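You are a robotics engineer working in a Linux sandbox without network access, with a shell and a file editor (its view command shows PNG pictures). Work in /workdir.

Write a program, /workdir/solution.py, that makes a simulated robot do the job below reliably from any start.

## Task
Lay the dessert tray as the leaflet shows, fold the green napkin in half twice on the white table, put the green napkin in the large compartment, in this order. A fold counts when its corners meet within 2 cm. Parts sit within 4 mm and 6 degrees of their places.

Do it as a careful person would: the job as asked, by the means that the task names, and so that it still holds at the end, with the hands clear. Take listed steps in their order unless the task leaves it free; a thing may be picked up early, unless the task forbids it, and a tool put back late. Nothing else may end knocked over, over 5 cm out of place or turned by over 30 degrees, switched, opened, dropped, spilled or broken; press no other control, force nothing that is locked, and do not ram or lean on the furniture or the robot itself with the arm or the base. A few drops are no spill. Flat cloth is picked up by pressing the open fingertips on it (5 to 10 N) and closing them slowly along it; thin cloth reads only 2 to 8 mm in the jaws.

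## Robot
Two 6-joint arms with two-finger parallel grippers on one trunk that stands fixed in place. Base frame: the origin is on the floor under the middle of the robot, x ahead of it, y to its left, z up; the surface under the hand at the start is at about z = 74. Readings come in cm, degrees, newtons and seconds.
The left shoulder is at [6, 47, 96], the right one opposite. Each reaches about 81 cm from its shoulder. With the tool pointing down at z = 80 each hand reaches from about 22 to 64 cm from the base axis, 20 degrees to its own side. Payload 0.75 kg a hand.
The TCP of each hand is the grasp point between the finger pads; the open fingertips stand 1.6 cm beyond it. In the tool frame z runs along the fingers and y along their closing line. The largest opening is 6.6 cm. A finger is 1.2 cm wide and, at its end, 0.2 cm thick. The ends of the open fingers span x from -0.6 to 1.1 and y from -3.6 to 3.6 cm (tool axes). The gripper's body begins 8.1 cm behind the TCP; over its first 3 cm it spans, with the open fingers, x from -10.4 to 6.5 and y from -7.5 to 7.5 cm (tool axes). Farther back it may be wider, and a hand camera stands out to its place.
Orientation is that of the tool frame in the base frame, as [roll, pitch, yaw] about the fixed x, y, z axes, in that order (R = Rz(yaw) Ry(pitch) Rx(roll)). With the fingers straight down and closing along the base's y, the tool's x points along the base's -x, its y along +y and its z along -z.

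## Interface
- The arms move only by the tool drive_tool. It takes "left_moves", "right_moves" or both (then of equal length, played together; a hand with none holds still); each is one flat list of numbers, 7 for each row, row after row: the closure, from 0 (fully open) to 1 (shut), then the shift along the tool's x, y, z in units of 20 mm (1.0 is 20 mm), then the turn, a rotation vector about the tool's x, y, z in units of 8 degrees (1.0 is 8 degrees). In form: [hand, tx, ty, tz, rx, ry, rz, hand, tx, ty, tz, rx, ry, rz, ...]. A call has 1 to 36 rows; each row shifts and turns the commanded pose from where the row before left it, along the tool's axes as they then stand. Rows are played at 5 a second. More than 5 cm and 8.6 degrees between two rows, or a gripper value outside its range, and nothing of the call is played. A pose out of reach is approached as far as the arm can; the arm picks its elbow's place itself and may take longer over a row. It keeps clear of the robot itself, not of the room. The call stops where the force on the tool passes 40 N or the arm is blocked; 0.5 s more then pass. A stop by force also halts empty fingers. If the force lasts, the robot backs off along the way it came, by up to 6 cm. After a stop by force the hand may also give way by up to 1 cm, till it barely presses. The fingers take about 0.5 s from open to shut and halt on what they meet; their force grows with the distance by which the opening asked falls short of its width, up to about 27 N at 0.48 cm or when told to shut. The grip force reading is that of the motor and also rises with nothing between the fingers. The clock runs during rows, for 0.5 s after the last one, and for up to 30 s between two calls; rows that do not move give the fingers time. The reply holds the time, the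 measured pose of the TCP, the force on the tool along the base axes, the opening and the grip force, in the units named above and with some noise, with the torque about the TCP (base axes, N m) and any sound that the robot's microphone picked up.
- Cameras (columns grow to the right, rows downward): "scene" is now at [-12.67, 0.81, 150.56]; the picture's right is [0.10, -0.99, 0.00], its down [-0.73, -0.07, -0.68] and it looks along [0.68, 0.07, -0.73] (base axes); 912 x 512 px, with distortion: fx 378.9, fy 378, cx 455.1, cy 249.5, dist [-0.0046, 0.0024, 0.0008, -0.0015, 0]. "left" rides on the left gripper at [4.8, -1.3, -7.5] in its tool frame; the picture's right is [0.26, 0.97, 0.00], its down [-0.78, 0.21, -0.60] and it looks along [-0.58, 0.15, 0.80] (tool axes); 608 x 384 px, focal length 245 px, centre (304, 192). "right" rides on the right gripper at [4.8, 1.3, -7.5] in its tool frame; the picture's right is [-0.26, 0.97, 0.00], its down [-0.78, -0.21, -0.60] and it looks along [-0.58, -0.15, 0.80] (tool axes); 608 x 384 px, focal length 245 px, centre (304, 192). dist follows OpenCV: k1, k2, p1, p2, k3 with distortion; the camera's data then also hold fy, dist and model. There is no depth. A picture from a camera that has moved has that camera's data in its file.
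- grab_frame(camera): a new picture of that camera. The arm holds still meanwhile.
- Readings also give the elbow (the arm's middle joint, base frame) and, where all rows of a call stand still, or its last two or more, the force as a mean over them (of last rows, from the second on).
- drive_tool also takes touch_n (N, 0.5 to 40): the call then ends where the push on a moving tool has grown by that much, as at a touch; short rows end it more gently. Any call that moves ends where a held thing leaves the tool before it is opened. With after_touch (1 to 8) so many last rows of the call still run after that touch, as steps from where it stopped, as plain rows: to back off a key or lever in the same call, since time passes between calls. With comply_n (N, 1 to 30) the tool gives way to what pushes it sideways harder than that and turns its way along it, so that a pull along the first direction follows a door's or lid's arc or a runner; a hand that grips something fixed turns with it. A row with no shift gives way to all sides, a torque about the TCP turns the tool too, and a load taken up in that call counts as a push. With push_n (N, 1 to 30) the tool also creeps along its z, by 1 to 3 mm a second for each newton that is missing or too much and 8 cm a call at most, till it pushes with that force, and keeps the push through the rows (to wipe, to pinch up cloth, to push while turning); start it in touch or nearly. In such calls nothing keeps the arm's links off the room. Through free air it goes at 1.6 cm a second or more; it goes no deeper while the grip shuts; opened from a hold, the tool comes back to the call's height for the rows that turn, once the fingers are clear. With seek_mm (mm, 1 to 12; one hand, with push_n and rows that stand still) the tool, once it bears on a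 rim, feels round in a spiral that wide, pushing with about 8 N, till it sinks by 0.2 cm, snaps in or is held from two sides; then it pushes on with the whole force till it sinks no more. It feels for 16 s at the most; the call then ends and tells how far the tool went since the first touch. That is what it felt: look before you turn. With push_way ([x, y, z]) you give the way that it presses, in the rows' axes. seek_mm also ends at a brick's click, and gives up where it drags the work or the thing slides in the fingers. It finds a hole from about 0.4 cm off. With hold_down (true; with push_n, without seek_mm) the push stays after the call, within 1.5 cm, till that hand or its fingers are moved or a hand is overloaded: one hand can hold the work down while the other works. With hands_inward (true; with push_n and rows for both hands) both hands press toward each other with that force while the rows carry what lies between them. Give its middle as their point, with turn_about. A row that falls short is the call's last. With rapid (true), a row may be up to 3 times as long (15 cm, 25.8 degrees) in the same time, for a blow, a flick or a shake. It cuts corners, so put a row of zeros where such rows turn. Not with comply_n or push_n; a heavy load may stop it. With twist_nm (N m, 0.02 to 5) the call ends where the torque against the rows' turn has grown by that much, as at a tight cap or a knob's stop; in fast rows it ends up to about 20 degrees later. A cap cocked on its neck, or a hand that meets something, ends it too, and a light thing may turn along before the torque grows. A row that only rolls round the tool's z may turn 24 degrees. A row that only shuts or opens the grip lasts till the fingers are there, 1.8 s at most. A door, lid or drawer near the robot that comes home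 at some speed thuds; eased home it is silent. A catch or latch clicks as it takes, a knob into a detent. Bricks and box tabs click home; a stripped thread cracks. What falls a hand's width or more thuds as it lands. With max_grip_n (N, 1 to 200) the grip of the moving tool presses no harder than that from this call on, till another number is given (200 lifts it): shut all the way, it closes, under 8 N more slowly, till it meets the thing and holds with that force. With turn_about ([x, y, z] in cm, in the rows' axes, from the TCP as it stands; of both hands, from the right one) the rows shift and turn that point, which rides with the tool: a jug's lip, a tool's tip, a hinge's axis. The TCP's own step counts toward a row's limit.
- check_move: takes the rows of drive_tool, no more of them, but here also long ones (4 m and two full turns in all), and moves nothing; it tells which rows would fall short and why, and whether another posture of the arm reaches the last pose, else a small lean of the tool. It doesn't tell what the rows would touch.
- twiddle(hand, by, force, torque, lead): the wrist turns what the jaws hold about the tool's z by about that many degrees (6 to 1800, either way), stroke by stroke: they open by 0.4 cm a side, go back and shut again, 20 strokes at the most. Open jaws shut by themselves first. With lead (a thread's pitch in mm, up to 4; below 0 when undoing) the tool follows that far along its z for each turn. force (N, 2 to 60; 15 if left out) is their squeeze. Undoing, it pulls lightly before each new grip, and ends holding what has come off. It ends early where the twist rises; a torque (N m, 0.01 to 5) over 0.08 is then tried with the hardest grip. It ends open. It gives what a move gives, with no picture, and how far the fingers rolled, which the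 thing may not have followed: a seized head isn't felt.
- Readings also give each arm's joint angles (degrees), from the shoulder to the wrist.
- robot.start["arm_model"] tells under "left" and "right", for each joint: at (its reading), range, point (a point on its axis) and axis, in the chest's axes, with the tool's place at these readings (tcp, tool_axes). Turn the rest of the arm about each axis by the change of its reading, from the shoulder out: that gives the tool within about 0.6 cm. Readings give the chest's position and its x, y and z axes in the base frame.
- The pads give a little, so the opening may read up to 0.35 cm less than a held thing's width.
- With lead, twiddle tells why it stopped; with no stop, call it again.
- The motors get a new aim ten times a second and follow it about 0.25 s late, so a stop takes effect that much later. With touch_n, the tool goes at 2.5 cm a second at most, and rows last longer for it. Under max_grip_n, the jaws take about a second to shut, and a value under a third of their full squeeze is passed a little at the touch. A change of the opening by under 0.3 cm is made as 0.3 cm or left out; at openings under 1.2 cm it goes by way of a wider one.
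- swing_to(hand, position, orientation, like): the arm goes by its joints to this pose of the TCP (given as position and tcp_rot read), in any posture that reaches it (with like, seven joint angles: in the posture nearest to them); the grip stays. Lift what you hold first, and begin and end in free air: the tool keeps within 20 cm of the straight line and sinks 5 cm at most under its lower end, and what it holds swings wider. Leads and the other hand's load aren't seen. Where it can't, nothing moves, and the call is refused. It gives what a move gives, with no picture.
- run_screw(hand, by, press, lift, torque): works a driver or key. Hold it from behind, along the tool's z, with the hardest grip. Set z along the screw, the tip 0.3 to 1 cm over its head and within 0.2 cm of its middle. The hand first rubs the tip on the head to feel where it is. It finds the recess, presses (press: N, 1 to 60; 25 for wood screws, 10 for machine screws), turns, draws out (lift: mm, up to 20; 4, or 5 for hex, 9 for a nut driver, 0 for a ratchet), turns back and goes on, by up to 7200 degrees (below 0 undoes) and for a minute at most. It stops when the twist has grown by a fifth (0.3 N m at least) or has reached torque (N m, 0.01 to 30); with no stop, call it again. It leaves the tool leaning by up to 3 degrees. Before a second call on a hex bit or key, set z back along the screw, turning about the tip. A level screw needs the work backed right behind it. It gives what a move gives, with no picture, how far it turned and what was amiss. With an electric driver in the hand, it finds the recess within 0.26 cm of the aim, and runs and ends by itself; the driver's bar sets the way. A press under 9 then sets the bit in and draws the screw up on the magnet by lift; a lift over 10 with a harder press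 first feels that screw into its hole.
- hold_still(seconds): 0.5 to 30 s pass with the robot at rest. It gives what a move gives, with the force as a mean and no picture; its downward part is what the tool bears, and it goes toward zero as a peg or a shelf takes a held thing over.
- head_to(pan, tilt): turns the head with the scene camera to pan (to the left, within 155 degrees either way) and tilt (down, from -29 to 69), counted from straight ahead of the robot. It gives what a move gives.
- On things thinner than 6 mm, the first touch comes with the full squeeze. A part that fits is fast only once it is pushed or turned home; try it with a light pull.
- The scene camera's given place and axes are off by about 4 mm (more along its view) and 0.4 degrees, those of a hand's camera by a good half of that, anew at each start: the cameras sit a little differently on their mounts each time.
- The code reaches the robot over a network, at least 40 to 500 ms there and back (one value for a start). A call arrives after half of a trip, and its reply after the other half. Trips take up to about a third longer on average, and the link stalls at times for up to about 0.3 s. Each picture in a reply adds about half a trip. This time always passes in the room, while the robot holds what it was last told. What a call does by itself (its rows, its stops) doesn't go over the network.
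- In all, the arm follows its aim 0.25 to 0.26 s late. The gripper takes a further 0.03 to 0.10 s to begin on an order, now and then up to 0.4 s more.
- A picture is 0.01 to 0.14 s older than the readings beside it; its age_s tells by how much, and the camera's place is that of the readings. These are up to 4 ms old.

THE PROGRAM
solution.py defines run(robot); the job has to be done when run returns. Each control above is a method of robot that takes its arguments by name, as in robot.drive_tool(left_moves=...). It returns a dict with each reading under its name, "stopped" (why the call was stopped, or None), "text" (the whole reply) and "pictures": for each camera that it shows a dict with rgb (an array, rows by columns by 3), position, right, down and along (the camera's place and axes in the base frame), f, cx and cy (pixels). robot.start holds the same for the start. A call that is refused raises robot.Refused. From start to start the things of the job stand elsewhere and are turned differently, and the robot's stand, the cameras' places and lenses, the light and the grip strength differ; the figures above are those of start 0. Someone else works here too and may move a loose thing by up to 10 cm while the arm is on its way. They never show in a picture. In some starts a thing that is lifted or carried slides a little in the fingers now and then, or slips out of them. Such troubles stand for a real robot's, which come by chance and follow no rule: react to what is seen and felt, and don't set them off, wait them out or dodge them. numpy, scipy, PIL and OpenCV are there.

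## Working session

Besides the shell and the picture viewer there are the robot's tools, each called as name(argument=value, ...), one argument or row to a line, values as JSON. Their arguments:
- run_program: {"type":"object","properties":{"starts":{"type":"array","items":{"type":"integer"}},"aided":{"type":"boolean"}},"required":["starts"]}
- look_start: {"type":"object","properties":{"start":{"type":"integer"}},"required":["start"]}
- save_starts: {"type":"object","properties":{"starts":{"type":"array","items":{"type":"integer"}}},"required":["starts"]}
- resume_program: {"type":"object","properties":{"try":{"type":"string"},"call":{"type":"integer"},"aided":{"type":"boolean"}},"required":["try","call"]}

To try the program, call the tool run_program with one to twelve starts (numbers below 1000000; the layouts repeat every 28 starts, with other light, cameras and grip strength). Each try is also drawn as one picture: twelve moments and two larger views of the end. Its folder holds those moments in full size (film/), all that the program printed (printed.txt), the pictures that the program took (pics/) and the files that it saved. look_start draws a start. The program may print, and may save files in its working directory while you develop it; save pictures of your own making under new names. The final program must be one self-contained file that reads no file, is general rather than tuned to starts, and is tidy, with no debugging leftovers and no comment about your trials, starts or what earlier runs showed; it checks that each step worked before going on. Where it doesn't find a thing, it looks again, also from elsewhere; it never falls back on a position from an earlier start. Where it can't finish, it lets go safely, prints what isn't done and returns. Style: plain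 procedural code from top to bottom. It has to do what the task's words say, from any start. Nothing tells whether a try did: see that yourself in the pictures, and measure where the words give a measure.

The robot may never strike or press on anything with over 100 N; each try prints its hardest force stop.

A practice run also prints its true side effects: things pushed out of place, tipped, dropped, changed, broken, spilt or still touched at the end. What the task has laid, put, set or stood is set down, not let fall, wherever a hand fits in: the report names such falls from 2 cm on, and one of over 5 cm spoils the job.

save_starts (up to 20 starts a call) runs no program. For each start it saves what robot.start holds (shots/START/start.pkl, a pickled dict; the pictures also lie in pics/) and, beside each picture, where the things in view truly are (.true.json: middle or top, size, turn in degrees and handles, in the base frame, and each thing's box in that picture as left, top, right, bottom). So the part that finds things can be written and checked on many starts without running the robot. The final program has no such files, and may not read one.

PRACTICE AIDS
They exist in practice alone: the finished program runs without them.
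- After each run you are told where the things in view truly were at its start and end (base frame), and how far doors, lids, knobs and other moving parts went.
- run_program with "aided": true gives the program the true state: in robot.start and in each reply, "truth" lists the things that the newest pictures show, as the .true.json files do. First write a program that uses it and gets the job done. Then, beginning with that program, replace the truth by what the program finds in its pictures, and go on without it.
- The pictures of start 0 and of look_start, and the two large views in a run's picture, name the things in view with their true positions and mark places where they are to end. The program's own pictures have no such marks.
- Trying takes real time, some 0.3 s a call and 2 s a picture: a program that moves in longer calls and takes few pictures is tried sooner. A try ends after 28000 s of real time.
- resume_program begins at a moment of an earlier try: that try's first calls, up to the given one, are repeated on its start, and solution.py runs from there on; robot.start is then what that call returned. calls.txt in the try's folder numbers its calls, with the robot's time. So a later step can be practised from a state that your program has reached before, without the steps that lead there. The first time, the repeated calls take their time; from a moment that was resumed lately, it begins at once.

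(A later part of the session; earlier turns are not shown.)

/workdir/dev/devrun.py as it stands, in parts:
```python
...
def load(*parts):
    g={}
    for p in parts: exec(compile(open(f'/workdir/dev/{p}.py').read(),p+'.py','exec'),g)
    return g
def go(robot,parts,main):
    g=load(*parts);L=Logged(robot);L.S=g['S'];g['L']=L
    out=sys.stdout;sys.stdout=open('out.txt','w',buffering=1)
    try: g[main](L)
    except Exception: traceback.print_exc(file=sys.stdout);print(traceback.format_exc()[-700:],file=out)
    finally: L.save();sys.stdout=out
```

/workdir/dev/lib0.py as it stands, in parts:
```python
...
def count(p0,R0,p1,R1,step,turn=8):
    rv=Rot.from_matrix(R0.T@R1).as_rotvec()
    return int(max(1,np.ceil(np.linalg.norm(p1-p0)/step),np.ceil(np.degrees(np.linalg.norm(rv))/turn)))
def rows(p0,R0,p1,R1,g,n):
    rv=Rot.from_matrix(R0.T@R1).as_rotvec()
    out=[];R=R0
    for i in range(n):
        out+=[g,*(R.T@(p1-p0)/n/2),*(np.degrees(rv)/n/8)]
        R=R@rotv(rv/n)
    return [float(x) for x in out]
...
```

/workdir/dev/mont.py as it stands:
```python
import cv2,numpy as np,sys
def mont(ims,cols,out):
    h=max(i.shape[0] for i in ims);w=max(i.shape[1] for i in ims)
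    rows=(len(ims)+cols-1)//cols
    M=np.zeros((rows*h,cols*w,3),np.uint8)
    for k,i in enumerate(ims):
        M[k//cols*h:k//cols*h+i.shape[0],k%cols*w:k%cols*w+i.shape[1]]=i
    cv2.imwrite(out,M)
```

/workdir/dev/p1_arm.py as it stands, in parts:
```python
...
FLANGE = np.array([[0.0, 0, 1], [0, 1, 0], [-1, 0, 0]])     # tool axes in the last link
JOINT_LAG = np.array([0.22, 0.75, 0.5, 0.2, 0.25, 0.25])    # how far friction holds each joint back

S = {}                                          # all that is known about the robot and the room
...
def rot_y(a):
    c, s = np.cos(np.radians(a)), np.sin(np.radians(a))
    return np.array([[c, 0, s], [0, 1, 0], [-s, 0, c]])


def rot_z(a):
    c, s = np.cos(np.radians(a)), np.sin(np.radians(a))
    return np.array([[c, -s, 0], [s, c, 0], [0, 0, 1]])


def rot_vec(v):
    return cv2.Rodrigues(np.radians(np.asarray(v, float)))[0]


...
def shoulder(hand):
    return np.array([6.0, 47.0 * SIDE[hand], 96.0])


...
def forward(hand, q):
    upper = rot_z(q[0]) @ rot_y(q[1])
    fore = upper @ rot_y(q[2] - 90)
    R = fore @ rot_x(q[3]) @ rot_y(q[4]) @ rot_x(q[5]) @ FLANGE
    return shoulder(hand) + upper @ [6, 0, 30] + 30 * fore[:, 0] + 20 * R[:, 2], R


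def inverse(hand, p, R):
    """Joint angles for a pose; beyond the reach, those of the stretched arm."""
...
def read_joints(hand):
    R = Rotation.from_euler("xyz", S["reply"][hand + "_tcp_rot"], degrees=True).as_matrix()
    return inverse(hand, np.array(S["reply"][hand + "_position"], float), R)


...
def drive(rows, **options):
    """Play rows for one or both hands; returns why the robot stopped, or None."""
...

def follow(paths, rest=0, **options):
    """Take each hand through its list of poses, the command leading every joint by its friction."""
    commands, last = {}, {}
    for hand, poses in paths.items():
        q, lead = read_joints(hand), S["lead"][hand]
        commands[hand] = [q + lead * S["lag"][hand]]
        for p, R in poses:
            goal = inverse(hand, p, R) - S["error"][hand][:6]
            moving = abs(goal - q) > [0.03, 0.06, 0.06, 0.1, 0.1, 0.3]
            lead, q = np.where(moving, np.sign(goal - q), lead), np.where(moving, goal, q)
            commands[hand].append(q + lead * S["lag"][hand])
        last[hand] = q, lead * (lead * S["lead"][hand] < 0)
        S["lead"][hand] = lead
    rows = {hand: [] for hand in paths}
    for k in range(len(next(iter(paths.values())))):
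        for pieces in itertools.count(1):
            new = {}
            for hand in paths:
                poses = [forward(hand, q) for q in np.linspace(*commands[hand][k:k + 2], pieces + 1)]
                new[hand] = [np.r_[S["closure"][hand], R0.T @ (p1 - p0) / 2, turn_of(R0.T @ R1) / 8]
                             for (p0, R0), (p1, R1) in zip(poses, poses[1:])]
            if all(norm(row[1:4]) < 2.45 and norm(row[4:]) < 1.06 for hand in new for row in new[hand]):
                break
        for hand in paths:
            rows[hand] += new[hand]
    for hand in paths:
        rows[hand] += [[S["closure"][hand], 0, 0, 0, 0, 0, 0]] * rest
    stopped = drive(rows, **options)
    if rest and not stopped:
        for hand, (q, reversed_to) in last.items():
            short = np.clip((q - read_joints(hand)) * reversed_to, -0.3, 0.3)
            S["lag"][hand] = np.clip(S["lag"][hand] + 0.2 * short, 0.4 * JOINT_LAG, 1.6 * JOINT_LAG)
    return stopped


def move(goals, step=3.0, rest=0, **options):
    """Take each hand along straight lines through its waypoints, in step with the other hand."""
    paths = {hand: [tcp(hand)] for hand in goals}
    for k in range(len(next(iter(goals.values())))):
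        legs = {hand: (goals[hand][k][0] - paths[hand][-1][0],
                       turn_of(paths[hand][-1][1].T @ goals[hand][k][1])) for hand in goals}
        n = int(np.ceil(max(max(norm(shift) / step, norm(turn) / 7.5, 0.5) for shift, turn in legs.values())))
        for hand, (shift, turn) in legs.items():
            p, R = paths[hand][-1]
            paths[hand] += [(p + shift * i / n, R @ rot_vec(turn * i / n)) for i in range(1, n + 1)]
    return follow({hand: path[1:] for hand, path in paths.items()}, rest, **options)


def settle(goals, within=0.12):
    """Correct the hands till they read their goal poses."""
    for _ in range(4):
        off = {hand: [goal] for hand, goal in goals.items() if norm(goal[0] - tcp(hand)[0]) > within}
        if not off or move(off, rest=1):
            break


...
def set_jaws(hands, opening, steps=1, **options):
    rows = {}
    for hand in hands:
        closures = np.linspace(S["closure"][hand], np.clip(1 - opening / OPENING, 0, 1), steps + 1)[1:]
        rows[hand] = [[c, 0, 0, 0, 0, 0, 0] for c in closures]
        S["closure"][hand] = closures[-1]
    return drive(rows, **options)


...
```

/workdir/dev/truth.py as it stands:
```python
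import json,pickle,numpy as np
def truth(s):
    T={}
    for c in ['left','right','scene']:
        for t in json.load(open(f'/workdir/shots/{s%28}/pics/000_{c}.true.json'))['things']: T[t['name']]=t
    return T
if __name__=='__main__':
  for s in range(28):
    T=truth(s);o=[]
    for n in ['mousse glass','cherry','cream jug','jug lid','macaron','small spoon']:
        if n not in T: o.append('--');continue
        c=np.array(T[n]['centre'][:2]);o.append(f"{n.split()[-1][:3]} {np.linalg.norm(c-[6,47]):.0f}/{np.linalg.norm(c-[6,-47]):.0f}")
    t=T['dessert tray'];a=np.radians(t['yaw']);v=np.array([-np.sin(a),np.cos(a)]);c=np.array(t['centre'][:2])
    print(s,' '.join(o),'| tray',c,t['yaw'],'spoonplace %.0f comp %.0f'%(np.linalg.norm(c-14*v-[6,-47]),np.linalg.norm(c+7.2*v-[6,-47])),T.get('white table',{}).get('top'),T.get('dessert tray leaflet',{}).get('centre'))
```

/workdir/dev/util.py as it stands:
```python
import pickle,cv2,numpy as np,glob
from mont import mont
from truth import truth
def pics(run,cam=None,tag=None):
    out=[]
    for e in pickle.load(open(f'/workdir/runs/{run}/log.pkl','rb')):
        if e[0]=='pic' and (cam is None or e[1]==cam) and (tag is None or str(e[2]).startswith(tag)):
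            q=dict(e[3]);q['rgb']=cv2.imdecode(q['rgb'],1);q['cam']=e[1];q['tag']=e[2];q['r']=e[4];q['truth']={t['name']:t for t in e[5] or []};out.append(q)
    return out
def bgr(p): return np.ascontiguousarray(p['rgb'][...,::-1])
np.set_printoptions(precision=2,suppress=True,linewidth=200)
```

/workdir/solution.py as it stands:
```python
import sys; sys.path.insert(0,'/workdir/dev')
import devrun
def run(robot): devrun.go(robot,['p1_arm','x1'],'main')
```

run_program(
  starts=[11,16,20,21],
  aided=true,
)

```text
start 11: the program ran to its end; ended at 271 s after 217 calls; force stops 0; side effects: none; picture: runs/006_start11/film.png
truly, at the start (base frame, cm): dessert tray middle [48.8, -26.7, 75.0], turned -87.0 degrees; mousse glass middle [45.8, -2.3, 77.2], turned 101.0 degrees; cherry middle [44.2, 12.3, 75.0], turned -165.0 degrees; cream jug middle [30.0, -7.7, 76.5], turned -40.0 degrees; jug lid middle [53.2, 8.9, 75.3], turned -34.0 degrees; macaron middle [38.4, 12.9, 75.0], turned -148.0 degrees; small spoon middle [26.8, 12.5, 74.5], turned 105.0 degrees; green napkin middle [38.7, 30.9, 76.1], its own corners [[44.1, 32.4, 74.1], [42.3, 23.4, 74.5], [34.7, 23.1, 75.9], [40.3, 42.7, 74.1]], 21% lying open; white table top [52.5, 10.0, 74.0], turned -90.0 degrees; large compartment top [56.0, -26.3, 74.5], turned -87.0 degrees; dessert tray leaflet middle [71.2, 11.6, 87.3], turned -90.0 degrees
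truly, at the end (base frame, cm): dessert tray middle [48.8, -26.7, 75.0], turned -87.0 degrees; mousse glass middle [45.8, -2.3, 77.2], turned 101.0 degrees; cherry middle [44.2, 12.3, 75.0], turned -165.0 degrees; cream jug middle [30.0, -7.7, 76.5], turned -40.0 degrees; jug lid middle [53.2, 8.9, 75.3], turned -34.0 degrees; macaron middle [38.4, 12.9, 75.0], turned -148.0 degrees; small spoon middle [26.8, 12.5, 74.5], turned 105.0 degrees; green napkin middle [38.7, 30.9, 76.1], its own corners [[44.1, 32.4, 74.1], [42.3, 23.4, 74.5], [34.7, 23.1, 75.9], [40.3, 42.7, 74.1]], 21% lying open; white table top [52.5, 10.0, 74.0], turned -90.0 degrees; large compartment top [56.0, -26.3, 74.5], turned -87.0 degrees

start 16: the program ran to its end; ended at 349 s after 228 calls; force stops 0; side effects: none; picture: runs/006_start16/film.png
truly, at the start (base frame, cm): dessert tray middle [45.5, -36.1, 75.0], turned -91.0 degrees; mousse glass middle [51.2, -9.8, 77.2], turned 4.0 degrees; cherry middle [40.1, -3.0, 75.0], turned 59.0 degrees; cream jug middle [48.1, 1.9, 76.5], turned -87.0 degrees; jug lid middle [51.0, -17.2, 75.3], turned -140.0 degrees; macaron middle [31.5, 1.6, 75.0], turned 26.0 degrees; small spoon middle [38.6, -19.1, 74.5], turned -2.0 degrees; green napkin middle [48.1, 20.7, 76.5], its own corners [[52.3, 21.1, 74.1], [50.6, 10.7, 75.7], [42.8, 15.0, 74.1], [50.2, 34.0, 74.1]], 22% lying open; white table top [52.5, 0.0, 74.0], turned -90.0 degrees; large compartment top [52.8, -36.3, 74.5], turned -91.0 degrees; dessert tray leaflet middle [72.3, -0.5, 87.3], turned -94.0 degrees
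truly, at the end (base frame, cm): dessert tray middle [45.5, -36.1, 75.0], turned -91.0 degrees; mousse glass middle [51.2, -9.8, 77.2], turned 4.0 degrees; cherry middle [40.1, -3.0, 75.0], turned 59.0 degrees; cream jug middle [48.1, 1.9, 76.5], turned -87.0 degrees; jug lid middle [51.0, -17.2, 75.3], turned -140.0 degrees; macaron middle [31.5, 1.6, 75.0], turned 26.0 degrees; small spoon middle [38.6, -19.1, 74.5], turned -2.0 degrees; green napkin middle [48.1, 20.7, 76.5], its own corners [[52.3, 21.1, 74.1], [50.6, 10.7, 75.7], [42.8, 15.0, 74.1], [50.2, 34.0, 74.1]], 22% lying open; large compartment top [52.8, -36.3, 74.5], turned -91.0 degrees

start 20: the program ran to its end; ended at 261 s after 204 calls; force stops 0; side effects: none; picture: runs/006_start20/film.png
truly, at the start (base frame, cm): dessert tray middle [49.3, -33.7, 75.0], turned -91.0 degrees; mousse glass middle [36.3, 9.3, 77.2], turned -101.0 degrees; cherry middle [47.9, -12.1, 75.0], turned 8.0 degrees; cream jug middle [36.9, 18.0, 76.5], turned -42.0 degrees; jug lid middle [53.4, -3.2, 75.3], turned -116.0 degrees; macaron middle [30.7, -5.1, 75.0], turned 49.0 degrees; small spoon middle [47.5, 6.9, 74.5], turned 169.0 degrees; green napkin middle [47.2, 29.5, 76.5], its own corners [[53.1, 28.2, 74.1], [47.9, 20.2, 75.1], [40.7, 29.3, 74.1], [53.2, 40.5, 74.1]], 20% lying open; white table top [52.5, 10.0, 74.0], turned -90.0 degrees; large compartment top [56.6, -33.8, 74.5], turned -91.0 degrees; dessert tray leaflet middle [73.6, 15.6, 87.3], turned -86.0 degrees
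truly, at the end (base frame, cm): dessert tray middle [49.3, -33.7, 75.0], turned -91.0 degrees; mousse glass middle [36.3, 9.3, 77.2], turned -101.0 degrees; cherry middle [47.9, -12.1, 75.0], turned 8.0 degrees; cream jug middle [36.9, 18.0, 76.5], turned -42.0 degrees; jug lid middle [53.4, -3.2, 75.3], turned -116.0 degrees; macaron middle [30.7, -5.1, 75.0], turned 49.0 degrees; small spoon middle [47.5, 6.9, 74.5], turned 169.0 degrees; green napkin middle [47.2, 29.5, 76.5], its own corners [[53.1, 28.2, 74.1], [47.9, 20.2, 75.1], [40.7, 29.3, 74.1], [53.2, 40.5, 74.1]], 20% lying open; white table top [52.5, 10.0, 74.0], turned -90.0 degrees; large compartment top [56.6, -33.8, 74.5], turned -91.0 degrees

start 21: the program ran to its end; ended at 318 s after 195 calls; force stops 0; side effects: none; picture: runs/006_start21/film.png
truly, at the start (base frame, cm): dessert tray middle [48.5, -42.2, 75.0], turned -101.0 degrees; mousse glass middle [41.7, -20.4, 77.2], turned -137.0 degrees; cherry middle [49.8, -15.4, 75.0], turned -80.0 degrees; cream jug middle [49.9, -22.6, 76.5], turned -73.0 degrees; jug lid middle [27.5, -4.9, 75.3], turned 83.0 degrees; macaron middle [63.3, -21.0, 75.0], turned -24.0 degrees; small spoon middle [34.2, 2.9, 74.5], turned 84.0 degrees; green napkin middle [52.4, 15.4, 76.1], its own corners [[60.3, 13.3, 74.4], [53.7, 4.2, 74.1], [46.5, 13.5, 75.0], [54.8, 29.3, 74.1]], 27% lying open; white table top [57.5, -5.0, 74.0], turned -90.0 degrees; large compartment top [55.6, -43.6, 74.5], turned -101.0 degrees; dessert tray leaflet middle [68.1, 6.3, 87.3], turned -87.0 degrees
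truly, at the end (base frame, cm): dessert tray middle [48.5, -42.2, 75.0], turned -101.0 degrees; mousse glass middle [41.7, -20.4, 77.2], turned -137.0 degrees; cherry middle [49.8, -15.4, 75.0], turned -80.0 degrees; cream jug middle [49.9, -22.6, 76.5], turned -73.0 degrees; jug lid middle [27.5, -4.9, 75.3], turned 83.0 degrees; macaron middle [63.3, -21.0, 75.0], turned -24.0 degrees; small spoon middle [34.2, 2.9, 74.5], turned 84.0 degrees; green napkin middle [52.4, 15.4, 76.1], its own corners [[60.3, 13.3, 74.4], [53.7, 4.2, 74.1], [46.5, 13.5, 74.9], [54.8, 29.3, 74.1]], 27% lying open; white table top [57.5, -5.0, 74.0], turned -90.0 degrees; large compartment top [55.6, -43.6, 74.5], turned -101.0 degrees
```

```bash
cd /workdir/dev
cut -c1-140 ../runs/006_start11/out.txt | sed -n '1,14p;$p'; python3 -c "
from util import *
ims=[]
for r in (16,21):
  P=pics(f'006_start{r}',tag='leaf');P=[p for p in P if p['tag']=='leaf'];print(len(P))
  ims+=[bgr(p)[::-1,::-1][:,120:500] for p in P[:5]]
mont(ims,5,'a.png')
"
```

```text
cal [ 35.53 -28.69  94.8 ] [ 0.05 -0.15 -0.38] 4 [0.1  0.08 0.06] [0.15 0.79 0.45 0.22 0.2  0.23]
cal [ 38.52 -34.72  89.73] [-0.05 -0.12  0.15] 4 [-0.1  -0.06  0.03] [0.14 0.81 0.45 0.08 0.17 0.23]
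cal [ 47.98 -29.66  91.16] [ 0.04 -0.16 -0.12] 3 [-0.03  0.07  0.04] [0.13 0.82 0.39 0.1  0.11 0.23]
cal [ 30.18 -31.84  88.59] [0.28 0.23 0.52] 4 [0.06 0.1  0.2 ] [0.17 0.63 0.47 0.14 0.14 0.23]
cal [ 39.65 -22.14  91.16] [ 0.05 -0.15 -0.26] 1 [ 0.07 -0.06  0.06] [0.17 0.64 0.47 0.08 0.14 0.27]
cal [ 41.17 -25.17  92.  ] [-0.07  0.05 -0.38] 1 [-0.01  0.01  0.  ] [0.18 0.64 0.46 0.08 0.12 0.27]
mousse glass [44.17 -3.53 85.17] [-0.09  0.06  0.13] 1 [ 0.06 -0.    0.05] [0.12 0.63 0.43 0.14 0.1  0.29]
mousse glass [ 42.8  -14.67  83.5 ] [-0.18 -0.02 -0.78] 1 [ 0.03 -0.11  0.02] [0.12 0.69 0.43 0.14 0.1  0.29]
mousse glass [33.46 -0.74 83.5 ] [0.39 0.1  0.62] 3 [0.04 0.   0.04] [0.11 0.75 0.33 0.08 0.1  0.21]
cream jug [28.62 -9.2  84.47] [-0.01  0.11 -0.34] 1 [-0.09 -0.01 -0.02] [0.11 0.81 0.35 0.13 0.1  0.21]
cream jug [ 29.26 -20.41  83.5 ] [-0.06  0.02  0.34] 2 [-0.04  0.02 -0.04] [0.13 0.82 0.38 0.14 0.1  0.21]
cal [ 45.  30. 100.] [-0.35 -0.08 -0.48] 3 [ 0.01  0.01 -0.09] [0.15 0.8  0.44 0.18 0.25 0.25]
cal [36.  3. 95.] [ 0.53  0.   -0.02] 2 [ 0.02  0.01 -0.03] [0.13 0.8  0.46 0.16 0.28 0.18]
cal [42. -3. 95.] [0.05 0.04 0.13] 4 [ 0.08 -0.09  0.24] [0.13 0.83 0.37 0.08 0.26 0.1 ]
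real 215
7
7
```

View /workdir/dev/a.png

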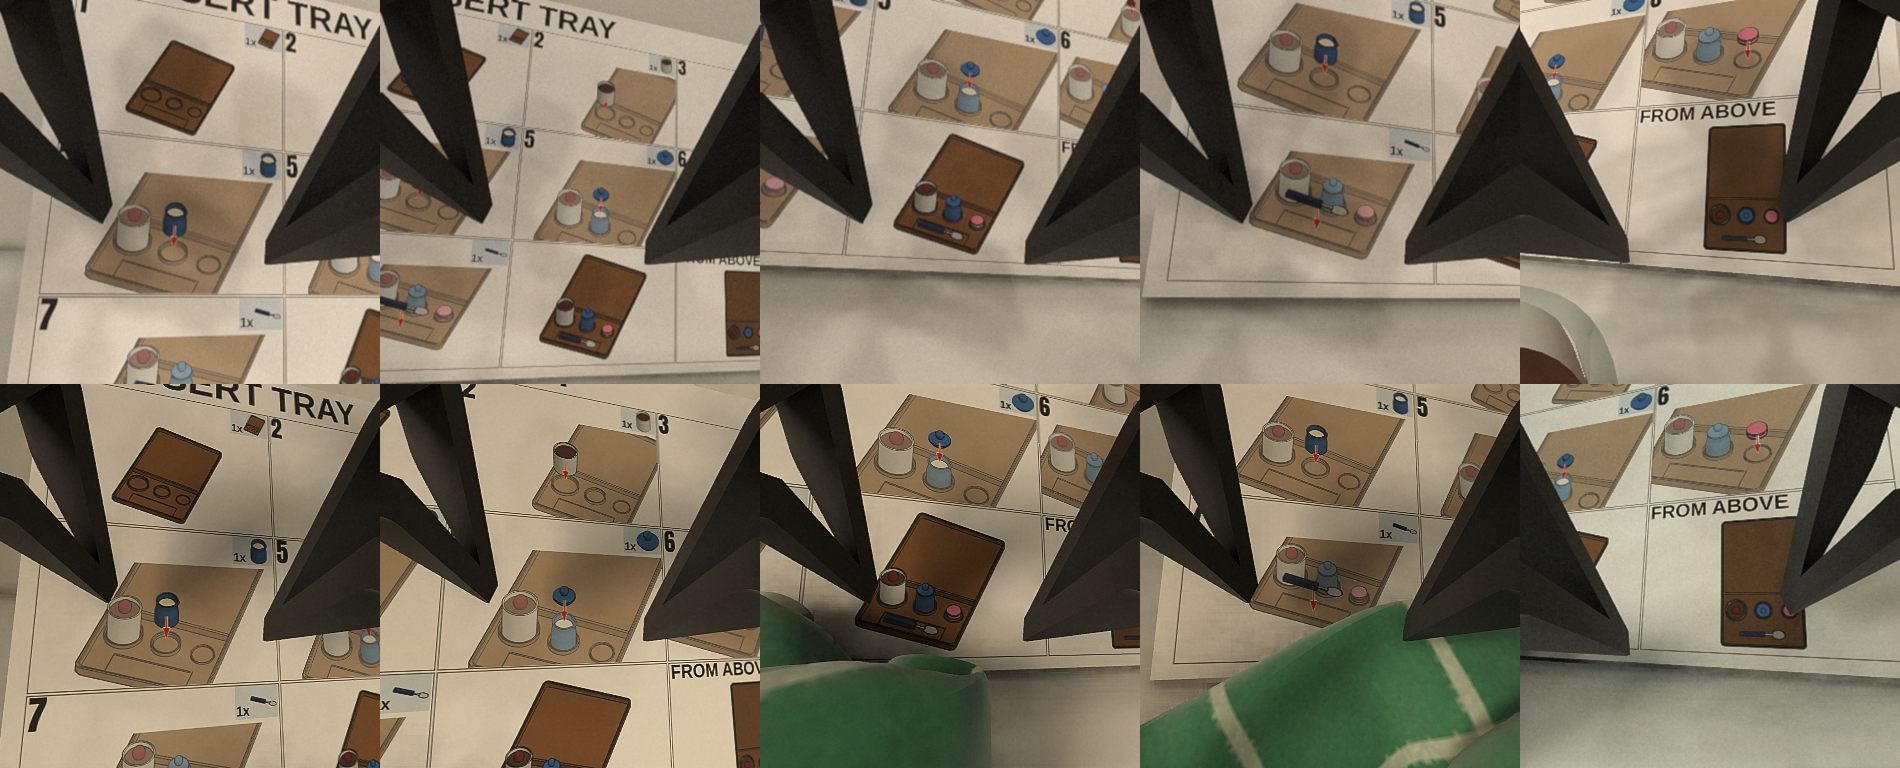

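```bash
cd /workdir/dev; cat > sr.py <<'E'
from util import *
P=[bgr(p)[::-1,::-1] for r in (16,21,11,20) for p in pics(f'006_start{r}',tag='leaf') if p['tag']=='leaf']
def sr(ref,box,idx,k):
    x,y,w,h=box;up=lambda i:cv2.resize(i,None,fx=k,fy=k,interpolation=cv2.INTER_LANCZOS4)
    T=up(P[ref][y:y+h,x:x+w]);acc=[]
    for i in idx:
        m=cv2.matchTemplate(P[i],P[ref][y:y+h,x:x+w],cv2.TM_CCOEFF_NORMED);_,sc,_,(a,b)=cv2.minMaxLoc(m)
        I=up(P[i][max(b-12,0):b+h+12,max(a-12,0):a+w+12]);W=np.float32([[1,0,12*k],[0,1,12*k],[0,0,1]])
        try: c,W=cv2.findTransformECC(T[...,2].copy(),I[...,2].copy(),W,cv2.MOTION_HOMOGRAPHY,(3,150,1e-6),None,9)
        except Exception as e: continue
        print(i,round(c,2),end='; ')
        if c>.9: acc.append(cv2.warpPerspective(I,W,T.shape[1::-1],flags=cv2.WARP_INVERSE_MAP|cv2.INTER_CUBIC).astype(float))
    A=np.mean(acc,0);A=A+1.0*(A-cv2.GaussianBlur(A,(0,0),k*.9));return (np.clip(A/np.percentile(A,99.5),0,1)**.6*255).astype(np.uint8)
a=sr(7,(260,198,56,56),[0,7,14,21],12);b=sr(4,(300,190,84,68),[4,5,6,18,19,20,25,26,27],9);c=sr(7,(360,136,36,44),[0,7,14,21],14)
mont([a,b,c],3,'a.png')
E
python3 sr.py
```

```text
0 0.92; 7 1.0; 14 0.92; 21 0.89; 4 1.0; 5 0.99; 6 0.98; 18 0.71; 19 0.71; 20 0.71; 25 0.7; 26 0.7; 27 0.7; 0 0.9; 7 1.0; 14 0.92; 21 0.95; 
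```

View /workdir/dev/a.png

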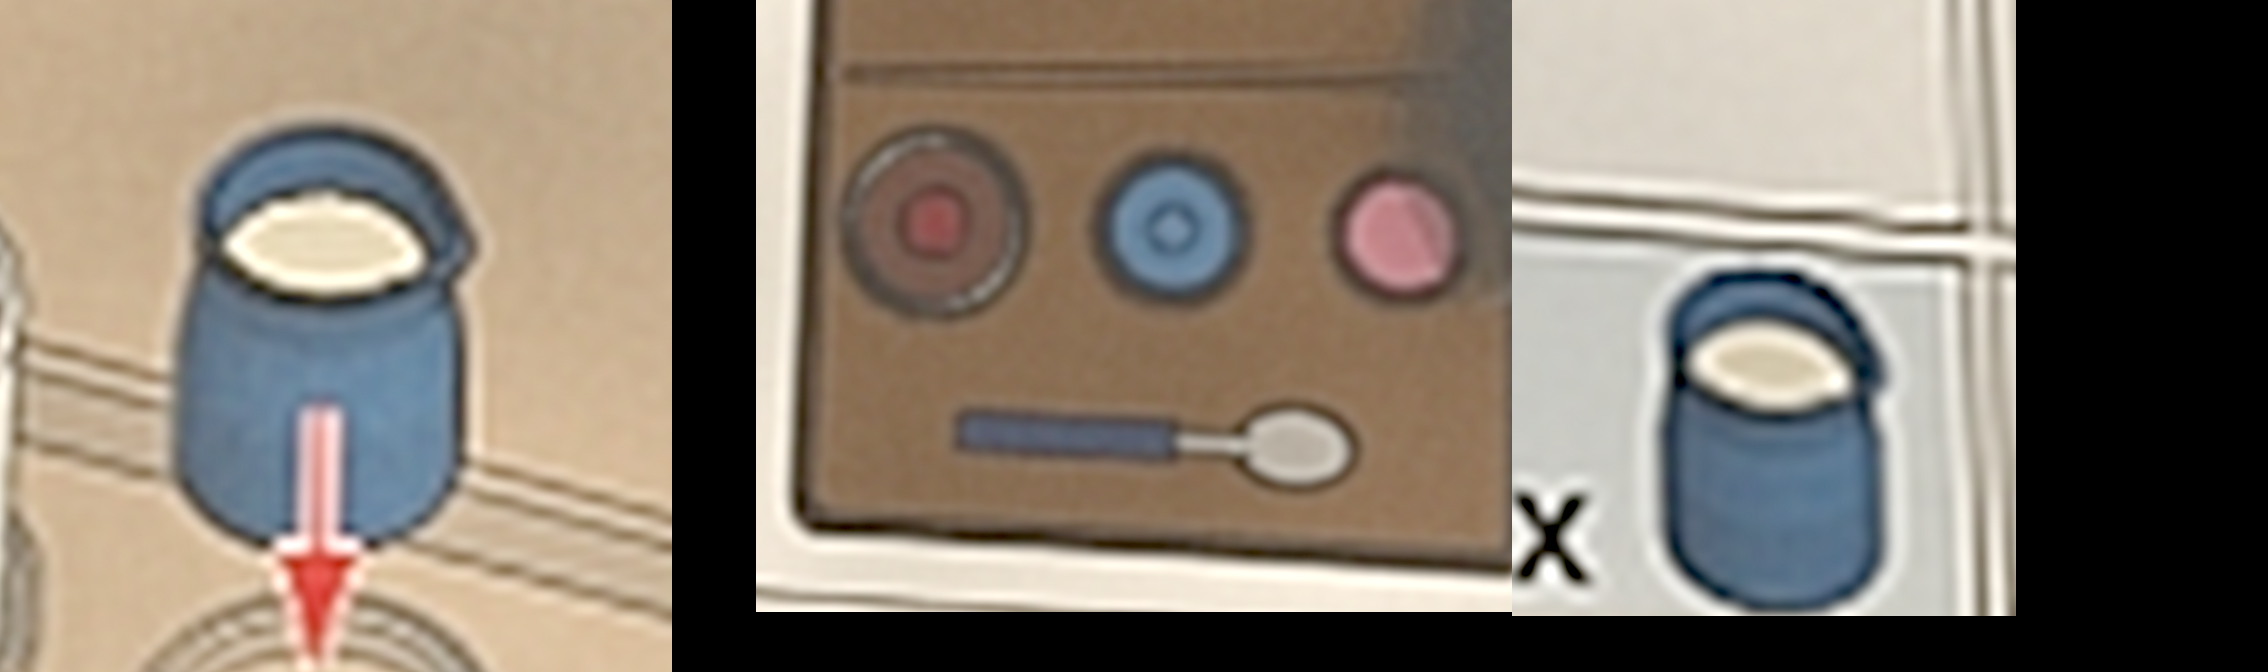

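```bash
cd /workdir/dev
cat > fit5.py <<'E'
from util import *
from p1_arm import *
def grav(h,q):
    p,R=forward(h,q);w=p-20*R[:,2];e=(rot_y(q[1])@[6,0,30])[0];Z=rot_z(q[0]);rw=(Z.T@(w-shoulder(h)))[0];z=Z.T@R[:,2]
    return np.array([0,(e*1.2+rw*1.2+z[0]*8)/100,((rw-e)*1.2+z[0]*8)/40,z[1],z[0],0])
for s,h in ((11,'right'),(16,'right'),(20,'left'),(21,'right')):
    d=pickle.load(open(f'../shots/{s}/start.pkl','rb'));S['reply']=d;p0,R0=forward(h,read_joints(h));R0=np.diag([-1.,1,-1])
    p=np.zeros(3);R=np.eye(3);D=[]
    for e in pickle.load(open(f'../runs/006_start{s}/log.pkl','rb')):
        if e[0]!='drive_tool' or h+'_moves' not in e[1]:continue
        Q=[(p,R)];rows=np.reshape(e[1][h+'_moves'],(-1,7))
        for r in rows:
            if not r[1:].any(): continue
            p=p+R@r[1:4]*2;R=R@rot_vec(r[4:]*8);Q.append((p,R))
        S['reply']=e[3];D.append((Q[-1],Q[max(-2,-len(Q))],read_joints(h),len(Q),not rows[-1,1:].any()))
    def cmd(x,P): A=R0@rot_vec(x[3:6]);return inverse(h,p0+x[:3]+A@P[0],A@P[1])
    def res(x):
        return np.ravel([ (cmd(x,a)-q-np.sign(cmd(x,a)-cmd(x,b))*(x[6:12]+x[18:24]*abs(grav(h,q)))-x[12:18]*grav(h,q))*(abs(cmd(x*0,a)-cmd(x*0,b))>.4) for a,b,q,n,rest in D if n>3 and rest]+list(x.reshape(4,6)*.1))
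    r=least_squares(res,np.zeros(24),loss='soft_l1',f_scale=.1);x=r.x;print(s,x.reshape(4,6),np.sqrt(np.mean(r.fun.reshape(-1,6)**2,0)),sep='\n')
    if s==11:
        for k in range(1,24): a,b,q,n,_=D[k];print(n,'dc',(cmd(x,a)-cmd(x,b))[:5],'dq',(q-D[k-1][2])[:5],'lag',(cmd(x,a)-q)[:5])
E
python3 fit5.py
```

```text
11
[[-0.07 -0.01  0.65 -0.16 -0.05 -0.17]
 [ 0.15  0.48  0.6  -0.01  0.12  0.21]
 [ 0.   -1.76 -0.18  0.25  0.4  -0.  ]
 [ 0.    0.9  -0.15  0.62 -0.1   0.  ]]
[0.03 0.15 0.31 0.14 0.27 0.19]
17 dc [ 3.07  3.17 -3.21 -0.11 -0.02] dq [76.1  13.64 -5.53 -2.05 -8.5 ] lag [ 0.12 -0.15 -0.58 -0.28 -0.16]
2 dc [-0.62 -2.24  1.13  1.43 -0.26] dq [-0.21 -0.52  0.13  0.92 -0.37] lag [-0.29 -1.86  0.43  0.24 -0.05]
2 dc [-0.08 -0.22 -0.    0.1   0.61] dq [-0.12 -0.19  0.16  0.13  0.33] lag [-0.25 -1.89  0.27  0.21  0.23]
2 dc [ 0.4   0.   -1.15 -0.01 -0.63] dq [ 0.11 -0.09 -0.38  0.06 -0.23] lag [ 0.04 -1.81 -0.5   0.14 -0.17]
2 dc [-0.4  -0.    1.14  0.01  0.  ] dq [-0.15 -0.07  0.27  0.1  -0.41] lag [-0.22 -1.74  0.37  0.05  0.24]
13 dc [-1.2  -0.01  1.22  0.85 -2.36] dq [-12.63  -3.68  16.77   3.63 -27.32] lag [-0.11 -1.53  0.39 -0.02  0.01]
2 dc [ 0.52  1.9   0.01 -0.61 -0.29] dq [ 0.25  0.35  0.16 -0.6  -0.23] lag [ 0.15  0.02  0.24 -0.03 -0.05]
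2 dc [-0.32  0.   -1.1   0.76 -0.  ] dq [-0.04  0.08 -0.11  0.64 -0.06] lag [-0.13 -0.05 -0.75  0.09  0.  ]
2 dc [ 0.   -1.68 -0.09 -0.44 -0.01] dq [ 0.02  0.02 -0.19 -0.31 -0.28] lag [-0.15 -1.75 -0.65 -0.04  0.28]
2 dc [ 0.   -0.14  1.04  0.31  0.69] dq [-0.09 -0.29  0.21  0.23  0.46] lag [-0.05 -1.6   0.18  0.04  0.5 ]
13 dc [ 0.25  2.3  -3.91 -0.34  2.82] dq [  2.96  25.15 -40.03  -3.68  29.81] lag [ 0.38 -0.1  -0.68 -0.15  0.3 ]
2 dc [ 0.24 -1.76  0.96 -0.01 -0.53] dq [ 0.42  0.02  0.15 -0.06 -0.25] lag [ 0.21 -1.88  0.13 -0.1   0.02]
2 dc [-0.55 -0.24  0.    0.01 -0.  ] dq [-0.28 -0.06  0.18 -0.   -0.12] lag [-0.06 -2.06 -0.04 -0.08  0.14]
2 dc [ 0.44 -0.17 -1.06 -0.02  0.49] dq [ 0.27 -0.15 -0.35 -0.21  0.39] lag [ 0.1  -2.09 -0.75  0.11  0.24]
21 dc [ 1.36 -1.83  2.48 -2.38 -1.79] dq [ 11.23 -39.39  60.02  -5.78 -46.62] lag [ 0.11 -1.42  0.5  -0.06 -0.04]
2 dc [-0.53  2.22  0.38  0.9   0.29] dq [-0.08  1.1   0.39  0.47 -0.12] lag [-0.34 -0.3   0.49  0.37  0.37]
2 dc [-0.19 -2.02 -0.01  0.23  0.22] dq [-0.11 -1.01  0.22  0.1   0.28] lag [-0.42 -1.32  0.26  0.51  0.31]
2 dc [-0.05  1.89 -1.14 -0.03  0.  ] dq [-0.12  0.65 -0.13 -0.35  0.  ] lag [-0.35 -0.07 -0.75  0.83  0.31]
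2 dc [ 0.38 -1.48 -0.11  0.44 -0.01] dq [ 0.07 -0.34 -0.41  0.83  0.3 ] lag [-0.04 -1.21 -0.45  0.44  0.01]
13 dc [-0.    2.94 -4.85  0.56  3.94] dq [  2.5   32.71 -49.63   5.26  41.83] lag [ 0.29 -0.09 -0.88 -0.05  0.61]
2 dc [ 0.37 -1.3  -0.42 -0.62  0.53] dq [ 0.4   0.04 -0.73 -0.73  0.95] lag [ 0.25 -1.43 -0.58  0.06  0.19]
13 dc [-0.29 -0.85  1.41 -0.59 -2.23] dq [ -3.94 -11.62  18.23  -1.6  -26.4 ] lag [-0.2  -1.88  0.26  0.19  0.08]
2 dc [-0.08 -0.45 -1.02  0.    0.4 ] dq [-0.15 -0.51 -0.05  0.19  0.1 ] lag [-0.13 -1.82 -0.71 -0.    0.38]
16
[[ 0.08  0.12  1.14 -0.33 -0.82 -0.01]
 [ 0.22  0.55  1.63  0.22  0.33  0.21]
 [-0.   -2.06 -0.52 -0.54 -0.67  0.  ]
 [-0.    0.92 -1.31  0.05 -0.16  0.  ]]
[0.12 0.14 0.19 0.19 0.22 0.33]
20
[[ 0.07 -0.04  1.15  0.42 -0.66  0.03]
 [ 0.2   0.48  0.72  0.18  0.21  0.19]
 [ 0.   -2.07 -0.42  2.57 -0.5   0.  ]
 [-0.    0.88 -0.28 -2.15 -0.64  0.  ]]
[0.11 0.24 0.4  0.11 0.24 0.26]
21
[[ 0.06  0.14  0.58 -0.21 -0.32 -0.16]
 [ 0.08  0.57  0.63 -0.04  0.37  0.08]
 [-0.   -1.76 -0.64  1.    0.18 -0.  ]
 [-0.    0.74 -0.29 -0.14 -0.62  0.  ]]
[0.12 0.22 0.37 0.16 0.21 0.29]
```

```bash
cd /workdir/dev; python3 - <<'E'
import re
s=open('p1_arm.py').read()
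s=s.replace('''JOINT_LAG = np.array([0.22, 0.75, 0.5, 0.2, 0.25, 0.25])    # how far friction holds each joint back
''','')
a=s.index('def follow(');b=s.index('    rows = {hand: [] for hand in paths}')
s=s[:a]+'''def command_for(q, lead):
    """The command under which the soft joints rest at q, each having last moved in the sense of lead."""
    fore = np.sin(np.radians(q[1] + q[2]))
    load = 0.37 * np.sin(np.radians(q[1] + 11)) + 0.36 * fore
    friction = np.array([0.15, 0.45 + 0.78 * load, 0.42, 0.15, 0.2, 0.2])
    return q + lead * friction - np.array([0, 1.9 * load, 0.4 * fore, 0, 0, 0])


def follow(paths, rest=0, spread=1, **options):
    """Take each hand through its list of poses, with at least spread rows from one to the next."""
    commands = {}
    for hand, poses in paths.items():
        q, lead = read_joints(hand), S["lead"][hand]
        commands[hand] = [command_for(q, lead)]
        for p, R in poses:
            goal = inverse(hand, p, R) - S["error"][hand][:6]
            moving = abs(goal - q) > [0.05, 0.07, 0.08, 0.15, 0.15, 0.3]
            lead, q = np.where(moving, np.sign(goal - q), lead), np.where(moving, goal, q)
            commands[hand].append(command_for(q, lead))
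        S["lead"][hand] = lead
'''+s[b:]
s=s.replace('itertools.count(1)','itertools.count(spread)')
a=s.index('    stopped = drive(rows, **options)\n    if rest');b=s.index('\n\ndef move(')
s=s[:a]+'    return drive(rows, **options)\n'+s[b:]
s=s.replace('move(off, rest=1)','follow(off, rest=1, spread=3)')
open('p1_arm.py','w').write(s)
from util import *
P=pics('006_start11',tag='f');ims=[bgr(P[i]) for i in (0,2,4)]
for r in (11,20):
  P=pics(f'006_start{r}')
  for n in ['mousse glass','cream jug','jug lid','macaron','cherry','small spoon'][(r>11)*3:][:3]:
    ims.append(bgr([p for p in P if p['tag']==n][1 if n!='small spoon' else 0])[::-1,::-1])
mont(ims,3,'a.png')
E
```

```text
(no output)
```

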